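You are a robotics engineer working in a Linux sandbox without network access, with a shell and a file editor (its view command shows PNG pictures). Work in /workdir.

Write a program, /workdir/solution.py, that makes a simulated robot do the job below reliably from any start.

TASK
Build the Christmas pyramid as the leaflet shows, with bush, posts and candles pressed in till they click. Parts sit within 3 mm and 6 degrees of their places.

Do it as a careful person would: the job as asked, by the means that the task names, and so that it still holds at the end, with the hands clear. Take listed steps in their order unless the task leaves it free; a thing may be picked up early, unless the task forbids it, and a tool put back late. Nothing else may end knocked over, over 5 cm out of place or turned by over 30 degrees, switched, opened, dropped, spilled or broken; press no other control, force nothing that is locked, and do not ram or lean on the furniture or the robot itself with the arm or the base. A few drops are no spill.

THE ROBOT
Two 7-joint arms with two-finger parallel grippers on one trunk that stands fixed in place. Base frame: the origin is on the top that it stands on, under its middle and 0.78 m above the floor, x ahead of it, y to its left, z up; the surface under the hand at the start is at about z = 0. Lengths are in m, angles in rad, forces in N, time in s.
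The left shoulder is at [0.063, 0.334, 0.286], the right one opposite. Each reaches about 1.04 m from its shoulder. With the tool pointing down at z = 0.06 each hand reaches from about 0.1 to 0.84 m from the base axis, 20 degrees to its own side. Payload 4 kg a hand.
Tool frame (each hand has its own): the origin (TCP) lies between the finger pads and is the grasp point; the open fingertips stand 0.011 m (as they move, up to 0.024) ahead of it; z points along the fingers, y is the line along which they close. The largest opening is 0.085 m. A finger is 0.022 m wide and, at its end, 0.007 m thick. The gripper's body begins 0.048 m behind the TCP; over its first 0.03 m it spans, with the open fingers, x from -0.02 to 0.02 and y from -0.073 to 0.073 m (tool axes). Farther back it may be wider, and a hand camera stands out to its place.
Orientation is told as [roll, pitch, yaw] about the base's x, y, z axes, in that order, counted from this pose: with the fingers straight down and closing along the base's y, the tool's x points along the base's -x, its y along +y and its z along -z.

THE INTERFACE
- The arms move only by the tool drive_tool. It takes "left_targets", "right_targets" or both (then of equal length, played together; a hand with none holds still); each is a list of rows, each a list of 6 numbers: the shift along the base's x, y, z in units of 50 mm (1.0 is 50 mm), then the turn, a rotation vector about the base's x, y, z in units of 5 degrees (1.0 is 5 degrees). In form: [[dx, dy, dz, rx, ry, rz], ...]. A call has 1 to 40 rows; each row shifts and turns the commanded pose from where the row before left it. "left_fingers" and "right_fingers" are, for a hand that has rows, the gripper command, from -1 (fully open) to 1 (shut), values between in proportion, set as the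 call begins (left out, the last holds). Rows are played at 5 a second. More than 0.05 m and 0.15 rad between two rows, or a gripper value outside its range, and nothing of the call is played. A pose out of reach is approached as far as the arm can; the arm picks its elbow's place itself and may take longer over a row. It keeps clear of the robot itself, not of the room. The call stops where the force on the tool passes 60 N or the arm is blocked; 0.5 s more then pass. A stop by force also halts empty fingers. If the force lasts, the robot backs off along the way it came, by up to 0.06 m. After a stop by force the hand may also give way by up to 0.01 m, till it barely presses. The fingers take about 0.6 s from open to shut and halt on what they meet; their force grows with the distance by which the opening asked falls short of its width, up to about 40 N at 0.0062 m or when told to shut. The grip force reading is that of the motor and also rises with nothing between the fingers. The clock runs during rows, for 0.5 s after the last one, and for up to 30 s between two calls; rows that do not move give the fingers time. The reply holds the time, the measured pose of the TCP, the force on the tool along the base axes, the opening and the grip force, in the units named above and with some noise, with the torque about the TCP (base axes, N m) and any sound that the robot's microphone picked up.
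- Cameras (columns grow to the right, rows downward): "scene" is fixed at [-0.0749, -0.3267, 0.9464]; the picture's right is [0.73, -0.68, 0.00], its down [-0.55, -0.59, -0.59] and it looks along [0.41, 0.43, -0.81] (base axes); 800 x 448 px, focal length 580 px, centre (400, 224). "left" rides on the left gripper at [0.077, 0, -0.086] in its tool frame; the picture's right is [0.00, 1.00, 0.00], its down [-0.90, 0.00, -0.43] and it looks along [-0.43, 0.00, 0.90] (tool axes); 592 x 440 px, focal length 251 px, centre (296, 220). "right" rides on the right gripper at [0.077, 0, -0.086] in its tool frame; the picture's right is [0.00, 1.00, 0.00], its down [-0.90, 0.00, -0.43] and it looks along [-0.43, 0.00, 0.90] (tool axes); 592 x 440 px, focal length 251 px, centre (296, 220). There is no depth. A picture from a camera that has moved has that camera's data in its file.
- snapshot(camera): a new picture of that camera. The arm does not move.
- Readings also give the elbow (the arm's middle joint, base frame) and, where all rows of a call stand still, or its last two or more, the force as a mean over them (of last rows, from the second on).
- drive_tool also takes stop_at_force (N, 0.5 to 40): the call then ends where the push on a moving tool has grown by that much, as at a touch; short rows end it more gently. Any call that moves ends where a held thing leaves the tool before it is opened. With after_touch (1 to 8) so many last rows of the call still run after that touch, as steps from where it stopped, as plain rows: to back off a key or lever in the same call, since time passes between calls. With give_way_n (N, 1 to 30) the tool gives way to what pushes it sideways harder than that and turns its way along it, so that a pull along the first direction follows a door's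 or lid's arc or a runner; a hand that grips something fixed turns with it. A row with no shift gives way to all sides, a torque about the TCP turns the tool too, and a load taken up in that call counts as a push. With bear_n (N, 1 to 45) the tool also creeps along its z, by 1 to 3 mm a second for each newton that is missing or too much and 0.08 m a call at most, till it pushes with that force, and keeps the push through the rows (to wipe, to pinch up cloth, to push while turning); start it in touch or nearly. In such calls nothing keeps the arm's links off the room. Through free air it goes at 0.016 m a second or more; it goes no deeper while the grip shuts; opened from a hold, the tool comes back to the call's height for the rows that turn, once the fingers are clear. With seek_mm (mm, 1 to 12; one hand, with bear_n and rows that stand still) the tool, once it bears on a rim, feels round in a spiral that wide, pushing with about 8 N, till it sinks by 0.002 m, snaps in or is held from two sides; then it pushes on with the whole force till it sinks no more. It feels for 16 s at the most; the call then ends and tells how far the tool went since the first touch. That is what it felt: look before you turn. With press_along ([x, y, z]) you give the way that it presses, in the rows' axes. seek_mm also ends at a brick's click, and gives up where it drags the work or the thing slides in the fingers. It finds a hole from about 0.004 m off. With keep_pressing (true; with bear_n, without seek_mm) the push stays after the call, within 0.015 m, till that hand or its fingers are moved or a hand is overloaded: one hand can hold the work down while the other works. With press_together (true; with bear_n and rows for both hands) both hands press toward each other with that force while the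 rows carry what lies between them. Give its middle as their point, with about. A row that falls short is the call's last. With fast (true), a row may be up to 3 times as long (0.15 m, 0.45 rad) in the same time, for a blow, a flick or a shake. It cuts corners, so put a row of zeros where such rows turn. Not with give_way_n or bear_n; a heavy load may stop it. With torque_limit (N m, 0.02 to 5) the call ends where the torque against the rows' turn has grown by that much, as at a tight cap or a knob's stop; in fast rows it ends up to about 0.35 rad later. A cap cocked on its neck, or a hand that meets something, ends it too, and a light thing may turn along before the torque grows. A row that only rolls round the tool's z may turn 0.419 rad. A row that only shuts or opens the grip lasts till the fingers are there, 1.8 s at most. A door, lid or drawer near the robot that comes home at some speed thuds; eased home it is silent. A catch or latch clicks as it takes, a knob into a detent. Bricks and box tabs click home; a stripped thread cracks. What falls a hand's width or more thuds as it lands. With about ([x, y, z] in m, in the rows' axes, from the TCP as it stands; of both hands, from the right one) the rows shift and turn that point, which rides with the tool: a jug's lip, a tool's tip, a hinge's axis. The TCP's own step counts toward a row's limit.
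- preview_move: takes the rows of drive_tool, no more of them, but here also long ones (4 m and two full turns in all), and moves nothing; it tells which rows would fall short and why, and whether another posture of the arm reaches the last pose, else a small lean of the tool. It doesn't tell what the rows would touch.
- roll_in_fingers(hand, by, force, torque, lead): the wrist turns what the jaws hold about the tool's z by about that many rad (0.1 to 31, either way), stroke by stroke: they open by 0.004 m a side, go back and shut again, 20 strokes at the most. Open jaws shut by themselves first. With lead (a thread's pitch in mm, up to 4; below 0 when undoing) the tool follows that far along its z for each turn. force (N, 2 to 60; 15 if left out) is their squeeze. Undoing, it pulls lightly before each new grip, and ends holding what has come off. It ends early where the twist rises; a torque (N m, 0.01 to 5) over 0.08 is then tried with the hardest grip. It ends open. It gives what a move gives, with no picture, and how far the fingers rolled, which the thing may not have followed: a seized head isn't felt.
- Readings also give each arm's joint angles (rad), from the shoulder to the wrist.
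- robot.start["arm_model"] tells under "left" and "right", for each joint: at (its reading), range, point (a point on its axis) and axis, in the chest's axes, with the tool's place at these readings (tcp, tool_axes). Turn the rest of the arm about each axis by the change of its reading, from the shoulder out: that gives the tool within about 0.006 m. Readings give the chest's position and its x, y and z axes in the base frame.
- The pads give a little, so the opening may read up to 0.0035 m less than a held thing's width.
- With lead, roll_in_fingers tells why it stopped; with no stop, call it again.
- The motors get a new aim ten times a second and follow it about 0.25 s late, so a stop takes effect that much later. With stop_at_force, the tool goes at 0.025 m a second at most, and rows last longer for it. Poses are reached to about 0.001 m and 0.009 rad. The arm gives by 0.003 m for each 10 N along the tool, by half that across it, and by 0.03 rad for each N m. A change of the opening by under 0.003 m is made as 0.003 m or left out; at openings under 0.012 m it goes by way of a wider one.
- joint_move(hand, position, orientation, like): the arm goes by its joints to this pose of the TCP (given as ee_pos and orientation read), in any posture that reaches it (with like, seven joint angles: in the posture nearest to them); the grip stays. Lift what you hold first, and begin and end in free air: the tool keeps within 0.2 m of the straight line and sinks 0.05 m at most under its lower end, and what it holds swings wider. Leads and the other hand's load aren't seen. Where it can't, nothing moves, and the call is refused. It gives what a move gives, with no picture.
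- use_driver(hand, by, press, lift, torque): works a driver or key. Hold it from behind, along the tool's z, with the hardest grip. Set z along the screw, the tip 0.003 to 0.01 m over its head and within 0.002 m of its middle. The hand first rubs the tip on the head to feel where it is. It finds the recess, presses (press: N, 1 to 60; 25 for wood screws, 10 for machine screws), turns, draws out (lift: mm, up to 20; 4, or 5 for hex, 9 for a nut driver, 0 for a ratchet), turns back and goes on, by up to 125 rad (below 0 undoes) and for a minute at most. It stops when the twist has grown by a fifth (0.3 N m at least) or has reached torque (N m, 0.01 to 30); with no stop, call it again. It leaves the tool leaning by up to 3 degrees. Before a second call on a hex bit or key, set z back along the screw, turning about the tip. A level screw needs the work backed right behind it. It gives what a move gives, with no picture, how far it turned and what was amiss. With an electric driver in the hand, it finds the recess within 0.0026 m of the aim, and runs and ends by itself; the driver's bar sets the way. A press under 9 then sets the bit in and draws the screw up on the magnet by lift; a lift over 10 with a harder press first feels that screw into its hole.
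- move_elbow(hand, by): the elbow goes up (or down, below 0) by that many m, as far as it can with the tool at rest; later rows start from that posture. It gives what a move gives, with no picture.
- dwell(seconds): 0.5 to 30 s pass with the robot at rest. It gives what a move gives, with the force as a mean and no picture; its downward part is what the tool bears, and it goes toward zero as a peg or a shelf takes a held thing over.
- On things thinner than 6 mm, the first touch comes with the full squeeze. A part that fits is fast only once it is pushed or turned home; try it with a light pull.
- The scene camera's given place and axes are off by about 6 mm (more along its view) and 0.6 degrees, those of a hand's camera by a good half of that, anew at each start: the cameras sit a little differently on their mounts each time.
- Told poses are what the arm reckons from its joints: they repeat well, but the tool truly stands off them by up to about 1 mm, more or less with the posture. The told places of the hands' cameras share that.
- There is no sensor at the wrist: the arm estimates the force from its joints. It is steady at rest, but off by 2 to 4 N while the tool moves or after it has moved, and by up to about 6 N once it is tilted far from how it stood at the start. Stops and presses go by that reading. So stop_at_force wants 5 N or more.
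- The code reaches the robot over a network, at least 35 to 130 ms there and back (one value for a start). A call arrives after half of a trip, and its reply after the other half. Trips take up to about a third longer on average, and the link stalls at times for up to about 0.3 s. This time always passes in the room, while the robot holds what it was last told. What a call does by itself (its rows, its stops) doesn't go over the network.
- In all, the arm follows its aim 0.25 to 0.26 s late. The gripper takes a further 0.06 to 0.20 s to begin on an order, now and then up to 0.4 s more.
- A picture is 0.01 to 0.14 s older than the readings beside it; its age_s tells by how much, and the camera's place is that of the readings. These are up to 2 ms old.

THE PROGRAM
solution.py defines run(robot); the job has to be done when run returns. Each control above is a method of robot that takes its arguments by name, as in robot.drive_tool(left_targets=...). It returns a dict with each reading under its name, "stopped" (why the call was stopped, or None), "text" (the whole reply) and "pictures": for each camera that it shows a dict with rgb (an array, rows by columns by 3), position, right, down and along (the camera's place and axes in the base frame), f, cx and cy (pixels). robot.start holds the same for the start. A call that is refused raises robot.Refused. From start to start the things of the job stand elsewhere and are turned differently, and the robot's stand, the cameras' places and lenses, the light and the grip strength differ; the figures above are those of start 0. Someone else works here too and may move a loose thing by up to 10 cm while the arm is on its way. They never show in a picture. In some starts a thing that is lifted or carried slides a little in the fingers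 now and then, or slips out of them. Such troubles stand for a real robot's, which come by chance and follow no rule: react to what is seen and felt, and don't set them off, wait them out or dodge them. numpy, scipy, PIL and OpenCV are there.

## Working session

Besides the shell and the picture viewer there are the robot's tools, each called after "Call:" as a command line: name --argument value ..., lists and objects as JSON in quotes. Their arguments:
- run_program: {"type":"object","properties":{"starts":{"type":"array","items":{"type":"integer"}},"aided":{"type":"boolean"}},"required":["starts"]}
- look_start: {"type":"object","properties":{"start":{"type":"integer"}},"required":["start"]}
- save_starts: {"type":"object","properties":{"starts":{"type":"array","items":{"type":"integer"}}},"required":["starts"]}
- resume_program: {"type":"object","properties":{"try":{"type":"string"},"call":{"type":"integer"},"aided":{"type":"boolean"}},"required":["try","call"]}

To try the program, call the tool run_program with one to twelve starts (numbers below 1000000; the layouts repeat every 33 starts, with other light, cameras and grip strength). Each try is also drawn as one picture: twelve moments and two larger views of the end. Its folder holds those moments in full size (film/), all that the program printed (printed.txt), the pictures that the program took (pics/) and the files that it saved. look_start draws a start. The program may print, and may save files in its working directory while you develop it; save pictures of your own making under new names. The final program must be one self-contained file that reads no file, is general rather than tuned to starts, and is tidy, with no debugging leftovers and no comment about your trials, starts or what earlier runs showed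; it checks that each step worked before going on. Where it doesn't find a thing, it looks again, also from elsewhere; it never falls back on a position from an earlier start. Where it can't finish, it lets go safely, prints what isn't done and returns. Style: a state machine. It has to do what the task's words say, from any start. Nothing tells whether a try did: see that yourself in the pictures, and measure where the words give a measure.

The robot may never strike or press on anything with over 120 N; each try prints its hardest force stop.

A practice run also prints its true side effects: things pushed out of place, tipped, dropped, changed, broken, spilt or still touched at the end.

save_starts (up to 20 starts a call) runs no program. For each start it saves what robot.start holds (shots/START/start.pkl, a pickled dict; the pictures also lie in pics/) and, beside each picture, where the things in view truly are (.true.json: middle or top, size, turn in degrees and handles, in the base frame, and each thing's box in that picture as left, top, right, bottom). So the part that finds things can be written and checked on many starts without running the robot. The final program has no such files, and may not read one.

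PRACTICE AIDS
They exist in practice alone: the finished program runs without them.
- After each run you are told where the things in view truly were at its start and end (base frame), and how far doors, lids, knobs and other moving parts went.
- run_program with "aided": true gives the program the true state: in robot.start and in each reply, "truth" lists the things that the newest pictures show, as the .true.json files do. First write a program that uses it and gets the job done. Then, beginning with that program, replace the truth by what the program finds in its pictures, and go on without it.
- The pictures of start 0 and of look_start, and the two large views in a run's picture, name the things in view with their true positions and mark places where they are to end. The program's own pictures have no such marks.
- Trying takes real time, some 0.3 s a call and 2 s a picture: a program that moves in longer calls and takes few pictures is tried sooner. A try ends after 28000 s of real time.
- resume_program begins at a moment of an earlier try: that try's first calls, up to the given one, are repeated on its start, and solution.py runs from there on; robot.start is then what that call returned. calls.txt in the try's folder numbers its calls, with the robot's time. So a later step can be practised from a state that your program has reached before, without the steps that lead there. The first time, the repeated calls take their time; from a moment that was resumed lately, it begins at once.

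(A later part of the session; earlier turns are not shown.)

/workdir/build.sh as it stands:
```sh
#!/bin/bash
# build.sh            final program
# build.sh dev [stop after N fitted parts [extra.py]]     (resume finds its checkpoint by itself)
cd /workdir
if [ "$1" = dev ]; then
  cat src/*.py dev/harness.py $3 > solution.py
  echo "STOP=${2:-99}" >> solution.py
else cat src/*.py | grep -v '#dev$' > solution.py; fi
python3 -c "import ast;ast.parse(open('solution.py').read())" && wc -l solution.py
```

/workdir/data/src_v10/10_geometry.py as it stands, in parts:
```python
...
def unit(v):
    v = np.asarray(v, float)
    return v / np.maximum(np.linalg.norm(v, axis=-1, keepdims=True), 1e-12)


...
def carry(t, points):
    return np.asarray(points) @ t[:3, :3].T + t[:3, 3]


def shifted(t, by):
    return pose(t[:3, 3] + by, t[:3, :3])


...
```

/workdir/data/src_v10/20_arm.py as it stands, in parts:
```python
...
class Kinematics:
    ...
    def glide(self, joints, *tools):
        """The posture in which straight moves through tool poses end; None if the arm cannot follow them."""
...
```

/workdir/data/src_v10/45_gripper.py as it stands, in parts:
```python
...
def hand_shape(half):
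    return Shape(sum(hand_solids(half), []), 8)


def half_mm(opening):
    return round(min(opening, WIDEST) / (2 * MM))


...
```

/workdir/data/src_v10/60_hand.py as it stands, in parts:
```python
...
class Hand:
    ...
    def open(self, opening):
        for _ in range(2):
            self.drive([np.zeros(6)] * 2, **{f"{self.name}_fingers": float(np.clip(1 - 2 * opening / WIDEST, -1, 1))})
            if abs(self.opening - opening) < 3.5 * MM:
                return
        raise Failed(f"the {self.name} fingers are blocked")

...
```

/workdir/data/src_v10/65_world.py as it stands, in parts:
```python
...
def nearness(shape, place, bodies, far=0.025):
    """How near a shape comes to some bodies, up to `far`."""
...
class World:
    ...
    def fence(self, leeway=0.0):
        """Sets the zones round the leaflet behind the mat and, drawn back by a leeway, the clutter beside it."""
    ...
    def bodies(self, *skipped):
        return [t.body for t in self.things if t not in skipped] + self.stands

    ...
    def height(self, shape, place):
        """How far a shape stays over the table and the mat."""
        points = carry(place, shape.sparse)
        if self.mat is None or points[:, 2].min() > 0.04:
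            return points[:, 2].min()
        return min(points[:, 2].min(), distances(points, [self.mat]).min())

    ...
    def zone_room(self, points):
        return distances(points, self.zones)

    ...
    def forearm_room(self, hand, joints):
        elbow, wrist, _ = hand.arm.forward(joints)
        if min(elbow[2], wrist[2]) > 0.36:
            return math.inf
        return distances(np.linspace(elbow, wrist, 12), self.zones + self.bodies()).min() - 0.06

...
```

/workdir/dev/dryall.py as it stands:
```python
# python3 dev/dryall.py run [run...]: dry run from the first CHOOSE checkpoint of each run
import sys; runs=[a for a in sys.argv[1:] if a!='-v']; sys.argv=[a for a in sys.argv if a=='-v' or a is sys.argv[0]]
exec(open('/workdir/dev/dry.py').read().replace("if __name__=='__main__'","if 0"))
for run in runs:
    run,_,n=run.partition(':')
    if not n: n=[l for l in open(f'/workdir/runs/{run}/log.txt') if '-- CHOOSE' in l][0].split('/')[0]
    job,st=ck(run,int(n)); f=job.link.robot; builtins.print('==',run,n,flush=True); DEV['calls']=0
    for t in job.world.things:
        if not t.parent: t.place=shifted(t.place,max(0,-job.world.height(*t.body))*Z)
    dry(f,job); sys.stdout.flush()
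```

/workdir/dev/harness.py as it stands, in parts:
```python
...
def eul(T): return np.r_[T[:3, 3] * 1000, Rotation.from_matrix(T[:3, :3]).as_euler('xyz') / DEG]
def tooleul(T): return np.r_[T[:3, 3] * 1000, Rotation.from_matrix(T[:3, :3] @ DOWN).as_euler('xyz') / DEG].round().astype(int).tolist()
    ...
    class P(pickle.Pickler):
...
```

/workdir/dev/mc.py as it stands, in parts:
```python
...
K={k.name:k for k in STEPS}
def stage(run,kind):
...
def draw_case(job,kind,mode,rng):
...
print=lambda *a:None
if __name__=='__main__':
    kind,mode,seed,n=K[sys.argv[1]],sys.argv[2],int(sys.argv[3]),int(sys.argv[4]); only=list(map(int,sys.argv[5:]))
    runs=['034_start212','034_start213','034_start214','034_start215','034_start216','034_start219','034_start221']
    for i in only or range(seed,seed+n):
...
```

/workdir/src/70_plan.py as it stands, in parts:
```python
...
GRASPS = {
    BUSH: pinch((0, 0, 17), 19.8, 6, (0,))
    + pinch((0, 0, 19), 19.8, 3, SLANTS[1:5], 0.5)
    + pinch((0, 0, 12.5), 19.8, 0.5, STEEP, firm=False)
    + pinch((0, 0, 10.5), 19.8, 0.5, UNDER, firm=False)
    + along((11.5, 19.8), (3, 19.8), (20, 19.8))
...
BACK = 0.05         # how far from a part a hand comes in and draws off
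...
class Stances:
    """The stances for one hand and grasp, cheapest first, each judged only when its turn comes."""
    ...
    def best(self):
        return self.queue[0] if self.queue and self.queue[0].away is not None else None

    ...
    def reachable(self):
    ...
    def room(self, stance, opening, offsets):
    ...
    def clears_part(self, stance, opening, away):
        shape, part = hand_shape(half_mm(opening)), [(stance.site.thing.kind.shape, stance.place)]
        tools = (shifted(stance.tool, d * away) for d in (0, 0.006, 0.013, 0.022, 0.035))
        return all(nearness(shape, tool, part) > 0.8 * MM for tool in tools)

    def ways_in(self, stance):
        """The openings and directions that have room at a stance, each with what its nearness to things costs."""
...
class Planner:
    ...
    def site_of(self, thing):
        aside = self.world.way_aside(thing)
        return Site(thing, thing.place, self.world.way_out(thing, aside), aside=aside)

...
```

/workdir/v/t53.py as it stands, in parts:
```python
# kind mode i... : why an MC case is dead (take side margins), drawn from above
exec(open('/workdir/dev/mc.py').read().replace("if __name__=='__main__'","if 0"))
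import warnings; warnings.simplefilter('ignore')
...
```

```bash
cd /workdir; cat src/60_hand.py; cat src/40_parts.py
```

```text
# ---------------------------------------------------------------- the arms

GIVE = 0.44 * MM    # by which an arm yields to each newton


class Failed(Exception):
    """Something did not go as planned; the state machine takes it from there."""


class NoWay(Failed):
    """A hand cannot get to a pose."""


class Refusal(NoWay):
    """The robot has refused a call."""


class Link:
    """The robot, with its newest readings."""

    def __init__(self, robot):
        self.robot, self.readings = robot, dict(robot.start)
        self.clicked = self.thudded = False

    def call(self, control, **arguments):
        try:
            reply = getattr(self.robot, control)(**arguments)
        except self.robot.Refused as refusal:
            raise Refusal(f"{control} was refused: {refusal}") from refusal
        self.readings.update(reply)
        heard = str(reply.get("heard"))
        self.thudded |= "thud" in heard
        for sound in re.findall(r"snap|click|pop", heard):
            self.clicked = sound != "pop"
        return reply


class Hand:
    """One arm with its gripper, its camera and the part that it holds."""

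    def __init__(self, link, name):
        self.link, self.name, self.side = link, name, 1 if name == "left" else -1
        self.arm = Kinematics(link.readings["arm_model"][name], np.array(link.readings["chest position"]))
        self.mount = Mount()
        self.other = self.load = None
        self.grip = self.girth = None   # the load's pose in the tool's frame, and its width between the pads
        self.parking = pose((0.30, 0.63 * self.side, 0.33), tool_turn(math.pi + 0.5 * self.side))
        self.parked_links = self.links(self.arm.best(self.parking)[0])

    def reading(self, key):
        return np.array(self.link.readings[f"{self.name}_{key}"], float)

    @property
    def tool(self):
        return pose(self.reading("ee_pos"), Rotation.from_euler("xyz", self.reading("orientation")).as_matrix() @ DOWN)

    @property
    def joints(self):
        return self.reading("joint angles")

    @property
    def opening(self):
        return float(self.reading("grip_width"))

    @property
    def shape(self):
        return hand_shape(half_mm(self.opening))

    @property
    def held(self):
        """The pose of the part in the fingers."""
        return self.tool @ self.grip

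    @property
    def has_lost_load(self):
        return self.load is not None and self.opening < 2 * MM

    def links(self, joints):
        """The arm and the hand as ample capsules: two ends and a radius each."""
        elbow, wrist, tool = self.arm.forward(joints)
        return [(self.arm.shoulder, elbow, 0.08), (elbow, wrist, 0.08), (wrist, carry(tool, -0.06 * Z), 0.1)]

    def call(self, control, **arguments):
        reply = self.link.call(control, **arguments)
        if self.load:
            self.load.place = self.held
            if reply.get("stopped"):
                self.link.call("dwell", seconds=1.0)
            if self.has_lost_load:
                raise Failed(f"the {self.load.kind.name} slipped out")
            if self.opening < self.girth - 3 * MM:
                self.grip, self.girth = self.sagged_grip(), self.opening
                self.load.place = self.held
                raise Failed(f"the {self.load.kind.name} has slid in the fingers")
        return reply

    def sagged_grip(self):
        """The grip once the load has slid down to where it is as thin as the opening."""
        down, tip = unit(-self.tool[2, :3] * (1, 0, 1)), fingertip(self.opening)
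        for way in np.arange(0, 0.08, 2 * MM):
            x, y, z = (carry(self.grip, self.load.kind.shape.skin) + way * down).T
            pinched = y[(abs(x) < 11 * MM) & (tip - 38 * MM < z) & (z < tip)]
            if len(pinched) and np.ptp(pinched) < self.opening + 2 * MM:
                return shifted(self.grip, way * down)
        return self.grip

    def drive(self, moves, **options):
        """Plays moves of a shift and a turn each, one in a row, and lets the arm settle."""
        rows = np.array([*moves, np.zeros(6)]) / np.repeat([0.05, 5 * DEG], 3)
        return self.call("drive_tool", **{f"{self.name}_targets": rows.tolist()}, **options)

    def step(self, shift, spin=(0, 0, 0), speed=0.12, **options):
        """Shifts and turns the tool in a straight line."""
        count = max(np.linalg.norm(shift) / (0.2 * speed), np.linalg.norm(spin) / 0.1)
        count = min(39, max(1, math.ceil(count)))
        return self.drive([np.r_[shift, spin] / count] * count, **options)

    def move(self, goal, speed=0.12, **options):
        for _ in range(2):
            stopped = self.step(*np.split(difference(self.tool, goal), 2), speed, **options)["stopped"]
            if stopped or gap(self.tool, goal)[0] < 1.5 * MM:
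                break
        self.expect(goal)

    def follow(self, tools):
        """Passes through tool poses that lie close together."""
        self.drive([difference(a, b) for a, b in itertools.pairwise([self.tool, *tools])], stop_at_force=12)
        self.expect(tools[-1])

    def sink(self, direction, way, force=4.0):
        """Feels forward in short strides until a force builds up or a click sounds, and leaves no push behind."""
        start, idle, clicked = self.tool[:3, 3], self.reading("wrist_force"), self.link.clicked
        asked = lag = 0.0
        while asked < way - 0.1 * MM and lag < force * GIVE and self.link.clicked == clicked:
            stride = min(4.5 * MM, way - asked)
            if self.step(stride * direction, speed=0.025)["stopped"]:
                raise Failed(f"the {self.name} hand was stopped")
            asked += stride
            lag = asked - (self.tool[:3, 3] - start) @ direction
            log('    sink', asked * 1000, 'lag', lag * 1000, self.reading('wrist_force') - idle, detail=True)  #dev
            if (idle - self.reading("wrist_force")) @ direction > force + 4:
                break
        if lag > 1.2 * MM:
            self.step(-(lag - 0.3 * MM) * direction, speed=0.05)

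    def move_joints(self, goal, joints, splits=3):
        """Goes straight from joint angles to joint angles; a swing that is too wide for one call is halved."""
        path = np.array([self.arm.forward(posture)[2][:3, 3] for posture in np.linspace(self.joints, joints, 9)])
        ends = path[[0, -1]]
        try:
            if segment_distance(path, *ends).max() > 0.17 or path[:, 2].min() < ends[:, 2].min() - 0.04:
                raise Refusal("the swing is too wide")
            self.call("joint_move", hand=self.name, position=goal[:3, 3].tolist(), like=joints.tolist(),
                      orientation=roll_pitch_yaw(goal[:3, :3] @ DOWN))
        except Refusal:
            if not splits:
                raise
            middle = (self.joints + joints) / 2
            self.move_joints(self.arm.forward(middle)[2], middle, splits - 1)
            self.move_joints(goal, joints, splits - 1)
        self.expect(goal)

    def expect(self, goal):
        distance, angle = gap(self.tool, goal)
        if distance > 4 * MM or angle > 2.5 * DEG:
            raise NoWay(f"the {self.name} hand ended {distance / MM:.0f} mm and {angle / DEG:.0f} degrees short")

    def shut(self):
        for _ in range(2):
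            if not self.drive([np.zeros(6)] * 2, **{f"{self.name}_fingers": 1.0})["stopped"]:
                return
        raise Failed(f"the {self.name} fingers were stopped")

    def open(self, opening):
        for _ in range(2):
            self.drive([np.zeros(6)] * 2, **{f"{self.name}_fingers": float(np.clip(1 - 2 * opening / WIDEST, -1, 1))})
            if abs(self.opening - opening) < 3.5 * MM:
                return
        raise Failed(f"the {self.name} fingers are blocked")

    def look(self):
        picture = self.call("snapshot", camera=self.name)["pictures"][self.name]
        loads = [hand.load.body for hand in (self, self.other) if hand.load]
        return View(picture, self.mount, self.opening, [*loads, (self.other.shape, self.other.tool)])

# ---------------------------------------------------------------- the kit (sizes in mm, origin under the middle)

MAT_TOP, FOOT_TOP = 9 * MM, 29 * MM
POST_SOCKETS = [(0, 68), (0, -68)]
CANDLE_CUPS = [(69.4, 54.2), (69.4, -54.2), (-69.4, 54.2), (-69.4, -54.2)]
SPRUCE_RINGS = [tuple(36 * c[:2]) for c in circle(3)]
VANE_SOCKETS = [pose(20 * MM * c, turn(Z * k * 60 * DEG)) for k, c in enumerate(circle(6))]
BLADE_FRAME = pose((0, 0, 19.3 * MM), turn(X * 30 * DEG))
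BLADE = [(29.8, 11.2), (88, 21.2), (93.7, 19.7), (98, 15.7), (100, 10.5)]


def end_for_end(length):
    return pose(length * MM * Z, turn(X * math.pi))


@dataclass(eq=False)
class Kind:
    name: str
    shape: Shape
    count: int
    folds: int                  # turns about z that look alike; 0 for a round thing
    rests: tuple = ((0, 0),)    # roll and pitch in degrees at which it can lie on a level top
    spares: tuple = ((0, 0),)   # those at which it is set down to be gripped anew
    tips: tuple = ()            # those from which it falls the right way up
    flip: np.ndarray = None     # the half turn after which it looks much the same

    def turns(self, round_steps=24):
        count = self.folds or round_steps
        return [pose(rotation=turn(Z * k * 2 * math.pi / count)) for k in range(count)]


FOOT = Kind("foot", Shape(
    [Round("brass", 0, 5.7, 110, rims=(False, True)), Round("dark", 5.7, 20, 108, 105, rims=(False, True)),
     Round("dark", 20, 28, 14.5, bore=10.1)]
    + [Round("wood", 20, 30, 11.6, bore=4.9, at=at) for at in POST_SOCKETS]
    + [Round("brass", 20, 31, 9.6, bore=6.9, at=at) for at in CANDLE_CUPS]
    + [Round("brass", 20, 22, 11.5, 16.5, at=at, rims=(False, True)) for at in CANDLE_CUPS], 2.5, "dark"), 1, 2)
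BUSH = Kind("bush", Shape([Round("brass", 0, 3, 9.9, rims=(True, False)),
                           Round("brass", 3, 23, 9.9, bore=3.8, rims=(False, True))], 1.5),
            1, 0, rests=((0, 0), (0, 90)), spares=((0, 0), (0, 90)), tips=((0, 20),), flip=end_for_end(23))
SPINDLE = Kind("spindle", Shape([Round("steel", 0, 152.5, 3.65), Round("steel", 22, 25, 9),
                                 Round("steel", 152.5, 176, 2.4)], 1.5),
               1, 0, rests=((0, 0), (0, 92.5)), spares=((0, 92.5),))
TURNTABLE = Kind("turntable", Shape(
    [Round("white", 0, 6, 52), Round("wood", 6, 28, 10, bore=3.9)]
    + [Round("wood", 6, 12, 12.5, bore=9.2, at=at) for at in SPRUCE_RINGS], 2, "white"),
    1, 3, tips=((0, 30), (0, -30), (0, 50), (0, -50)))
SPRUCE = Kind("spruce", Shape([Round("dark", 0, 13, 8.4), Round("green", 13, 26, 12.6, 8.3),
                               Round("green", 26, 39, 11.2, 5.6), Round("green", 39, 58, 8.3, 0.6)], 1.5),
              3, 0, rests=((0, 0), (0, 97)), spares=((0, 0), (0, 97)))
POST = Kind("post", Shape(
    [Round("wood", 0, 10, 4.6), Round("wood", 10, 12.8, 8.35, rims=(True, False)), Round("red", 12.8, 16.3, 8.6)]
    + turned("wood", [(16.3, 8.35), (23.5, 6.5), (31, 8.2), (50, 7.4),
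                      (92, 7.4), (111.5, 8.1), (117, 6.5), (124.9, 8.35)])
    + [Round("red", 124.9, 128.4, 8.6), Round("wood", 128.4, 131.6, 8.35, rims=(False, True)),
       Round("wood", 131.6, 147, 3.2)]),
    2, 0, rests=((0, 0), (0, 90)), spares=((0, 90),), flip=end_for_end(141.2))
BEAM = Kind("beam", Shape([Prism("dark", rect(-85, 85, -13, 13), 0, 11)]
                          + [Round("dark", 10, 11, r, at=(x, 0), rims=(False, True))
                             for x, r in ((-68, 3.8), (0, 4.5), (68, 3.8))]),
            1, 2, rests=((0, 0), (0, 9)))
CANDLE = Kind("candle", Shape([Round("red", 0, 62.5, 6.8, rims=(True, False)),
                               Round("red", 62.5, 70, 6.8, 2, rims=(False, False))], 1.5),
              4, 0, rests=((0, 0), (0, 90)), spares=((0, 0), (0, 90)), flip=end_for_end(68))
HUB = Kind("hub", Shape(
    [Round("red", 0, 6, 29), Round("red", 6, 36, 8.6, bore=3.0)]
    + [Prism("red", rect(-7.4, 7.4, -6.4, 6.4), 6, 18, frame, rect(-5.3, 5.3, -4.25, 4.25)) for frame in VANE_SOCKETS],
    1.5), 1, 6, rests=((0, 0), (0, 92), (0, 137)), tips=((0, 25), (0, 45)))
VANE = Kind("vane", Shape(
    [Prism("wood", rect(-5, 5, -3.9, 3.9), 0, 13), Prism("wood", rect(-5, 35.7, -3.95, 3.95), 13, 24.1),
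     Prism("wood", [(x, -y) for x, y in BLADE] + BLADE[::-1], -0.7, 0.7, BLADE_FRAME)],
    1.5), 6, 1, rests=((0, 2.5), (-32, 11), (-50, 4), (-68, 0), (-87, -8), (94, -8), (137, 0), (162, 0)),
    spares=((-32, 11),), tips=((-15, 60), (-15, -60), (-15, 76)),
    flip=BLADE_FRAME @ end_for_end(0) @ inverse(BLADE_FRAME))
VANE_HOLDER = Kind("vane holder", Shape(
    [Prism("wood", rect(-8.2, 8.2, -7.4, 7.4), 0, 12, hole=rect(-5.2, 5.2, -4.2, 4.2))], 1.5), 6, 2)
STANDS = {kind: Shape([Round("wood", 0, height, radius)])
          for kind, height, radius in ((SPINDLE, 16, 12), (POST, 9, 12), (CANDLE, 7, 11.6))}


@functools.cache
def stood(kind):
    """A slim part together with the stand that it comes in."""
    return Kind(kind.name, Shape(kind.shape.solids + STANDS[kind].solids, 2, kind.shape.main_paint), kind.count, 0)
```

```bash
cd /workdir; export OMP_NUM_THREADS=1; ./build.sh dev >/dev/null; cat > v/t54.py <<'E'
# kind mode i... : which check rejects the statically free grasps of an MC case
exec(open('/workdir/dev/mc.py').read().replace("if __name__=='__main__'","if 0"))
import warnings; warnings.simplefilter('ignore')
runs=['034_start212','034_start213','034_start214','034_start215','034_start216','034_start219','034_start221']
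kind,mode=K[sys.argv[1]],sys.argv[2]; pr=builtins.print
for i in map(int,sys.argv[3:]):
    job=stage(runs[i%7],kind); t,a=draw_case(job,kind,mode,np.random.default_rng(i)); w,P=job.world,job.planner; w.fence(); site=P.site_of(t)
    pr(i,eul(t.place).round(),site.rise,site.aside)
    for g in GRASPS[kind]:
        for h in job.hands:
            S=Stances(P,h,g,[site])
            for st in S.reachable():
                tool=st.tool; sh=hand_shape(half_mm(g.width+.006))
                if min(nearness(sh,tool,w.bodies(t)),w.zone_room(carry(tool,sh.sparse)).min())<.0015 or w.height(sh,tool)<.0012: continue
                rise,aside=site.rise,site.aside
                way_out=[length * unit(aside) for length in np.arange(0, np.linalg.norm(aside), 0.015)]+[aside + up * Z for up in (0, rise, *np.arange(0.012, rise, 0.025), rise + 0.03)]
                j=h.arm.best(tool)[0]
                pr('  ',h.name,tooleul(tool)[3:],round(g.width*1000),'out',[round(S.room(st,g.width,[o])*1000) for o in way_out],'fore',round(w.forearm_room(h,j),3),'glide',[h.arm.glide(j,shifted(tool,by)) is not None for by in (-BACK*tool[:3,2],aside+(rise+.05)*Z)],
                   'in',[[round(S.room(st,g.width+.006,[d*away])*1000) for d in (0,.015,.03,.05)] for away in (Z,-tool[:3,2])],'part',[S.clears_part(st,g.width+.006,away) for away in (Z,-tool[:3,2])],bool(list(S.ways_in(st))))
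E
python3 v/t54.py vane leaf 4 31 9 30 2>&1 | cut -c1-230 | head -70
```

```text
4 [477.  -4.  30. 140.   0. 107.] 0.025 [0. 0. 0.]
   left [4, 12, 108] 13 out [5, 13, 11, 12] fore 0.084 glide [True, True] in [[4, 11, 16, 15], [4, 11, 15, 15]] part [False, False] False
   right [4, 12, 108] 13 out [5, 13, 11, 12] fore 0.084 glide [True, True] in [[4, 11, 16, 15], [4, 11, 15, 15]] part [False, False] False
   left [-4, -12, -72] 13 out [5, 17, 11, 12] fore 0.084 glide [True, True] in [[4, 12, 19, 15], [4, 11, 18, 15]] part [False, False] False
   right [-4, -12, -72] 13 out [5, 17, 11, 12] fore 0.084 glide [True, True] in [[4, 12, 19, 15], [4, 11, 18, 15]] part [False, False] False
31 [406. -62.  35. -87.  -8.  -0.] 0.025 [0.02 0.   0.01]
   left [-56, -1, -10] 36 out [2, 0, 0, 5, 0, 20] fore 0.061 glide [True, True] in [[3, 5, 14, 12], [3, 8, 11, 14]] part [False, True] False
   left [-57, -8, 0] 42 out [5, 0, 0, 4, 0, 19] fore 0.079 glide [True, True] in [[5, 13, 20, 13], [5, 10, 15, 22]] part [True, True] False
   right [-57, -8, 0] 42 out [5, 0, 0, 4, 0, 19] fore 0.043 glide [False, True] in [[5, 13, 20, 13], [5, 10, 15, 22]] part [True, True] False
   left [-59, -14, 10] 42 out [7, 0, 0, 6, 0, 12] fore 0.1 glide [True, True] in [[6, 12, 12, 8], [6, 13, 18, 25]] part [False, True] False
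   right [-59, -14, 10] 42 out [7, 0, 0, 6, 0, 12] fore 0.062 glide [True, True] in [[6, 12, 12, 8], [6, 13, 18, 25]] part [False, True] False
   left [59, 14, -170] 42 out [2, 0, 0, 0, 0, 12] fore 0.1 glide [True, True] in [[2, 10, 12, 8], [2, 10, 17, 25]] part [False, True] False
   right [59, 14, -170] 42 out [2, 0, 0, 0, 0, 12] fore 0.062 glide [True, True] in [[2, 10, 12, 8], [2, 10, 17, 25]] part [False, True] False
   left [63, 21, -158] 42 out [5, 0, 0, 7, 0, 4] fore 0.074 glide [True, True] in [[5, 10, 13, 0], [5, 5, 5, 13]] part [False, True] False
   right [63, 21, -158] 42 out [5, 0, 0, 7, 0, 4] fore 0.038 glide [True, True] in [[5, 10, 13, 0], [5, 5, 5, 13]] part [False, True] False
9 [469. 214.  33. 164.   0. 112.] 0.025 [0. 0. 0.]
   left [1, -12, 112] 13 out [4, 0, 0, 0] fore 0.046 glide [True, True] in [[4, 0, 0, 0], [4, 0, 0, 0]] part [True, True] False
   left [-1, -12, -68] 13 out [10, 10, 9, 0] fore 0.062 glide [True, True] in [[10, 8, 10, 0], [10, 10, 12, 3]] part [False, False] False
   left [22, -43, -83] 8 out [22, 25, 25, 6] fore 0.082 glide [True, True] in [[19, 23, 23, 9], [19, 21, 25, 25]] part [False, True] True
   left [19, -33, -79] 8 out [18, 3, 11, 0] fore 0.074 glide [True, True] in [[18, 9, 0, 0], [18, 16, 16, 16]] part [True, True] False
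   left [-27, 52, 91] 8 out [19, 7, 13, 0] fore 0.119 glide [True, True] in [[19, 11, 4, 0], [19, 23, 25, 25]] part [False, True] False
   left [-22, 43, 97] 8 out [2, 0, 0, 0] fore 0.082 glide [True, True] in [[2, 0, 0, 0], [2, 0, 0, 8]] part [False, True] False
30 [480. 203.  14. -87.  -8. 131.] 0.025 [0.01 0.   0.01]
```

```bash
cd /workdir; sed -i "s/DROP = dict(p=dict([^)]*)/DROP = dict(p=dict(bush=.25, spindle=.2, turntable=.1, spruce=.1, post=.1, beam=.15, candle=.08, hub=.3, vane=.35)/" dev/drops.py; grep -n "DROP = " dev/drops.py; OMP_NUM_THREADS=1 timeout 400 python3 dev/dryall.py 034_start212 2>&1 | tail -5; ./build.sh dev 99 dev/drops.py
```

```text
4:DROP = dict(p=dict(bush=.25, spindle=.2, turntable=.1, spruce=.1, post=.1, beam=.15, candle=.08, hub=.3, vane=.35), done=set(), armed=None, rng=random.Random(), kinds=None)
== 034_start212 87
3 PLAN turntable left seat 0 cost 4.29 1.77 grasp (9 15 32 0 58 60) take (435 -208 41 0 58 120) 30 put (351 105 89 0 58 -120) 30
26 no side view the right hand has no clear way
the pyramid is built
sim 791 cpu 47 calls 448
2973 solution.py
```

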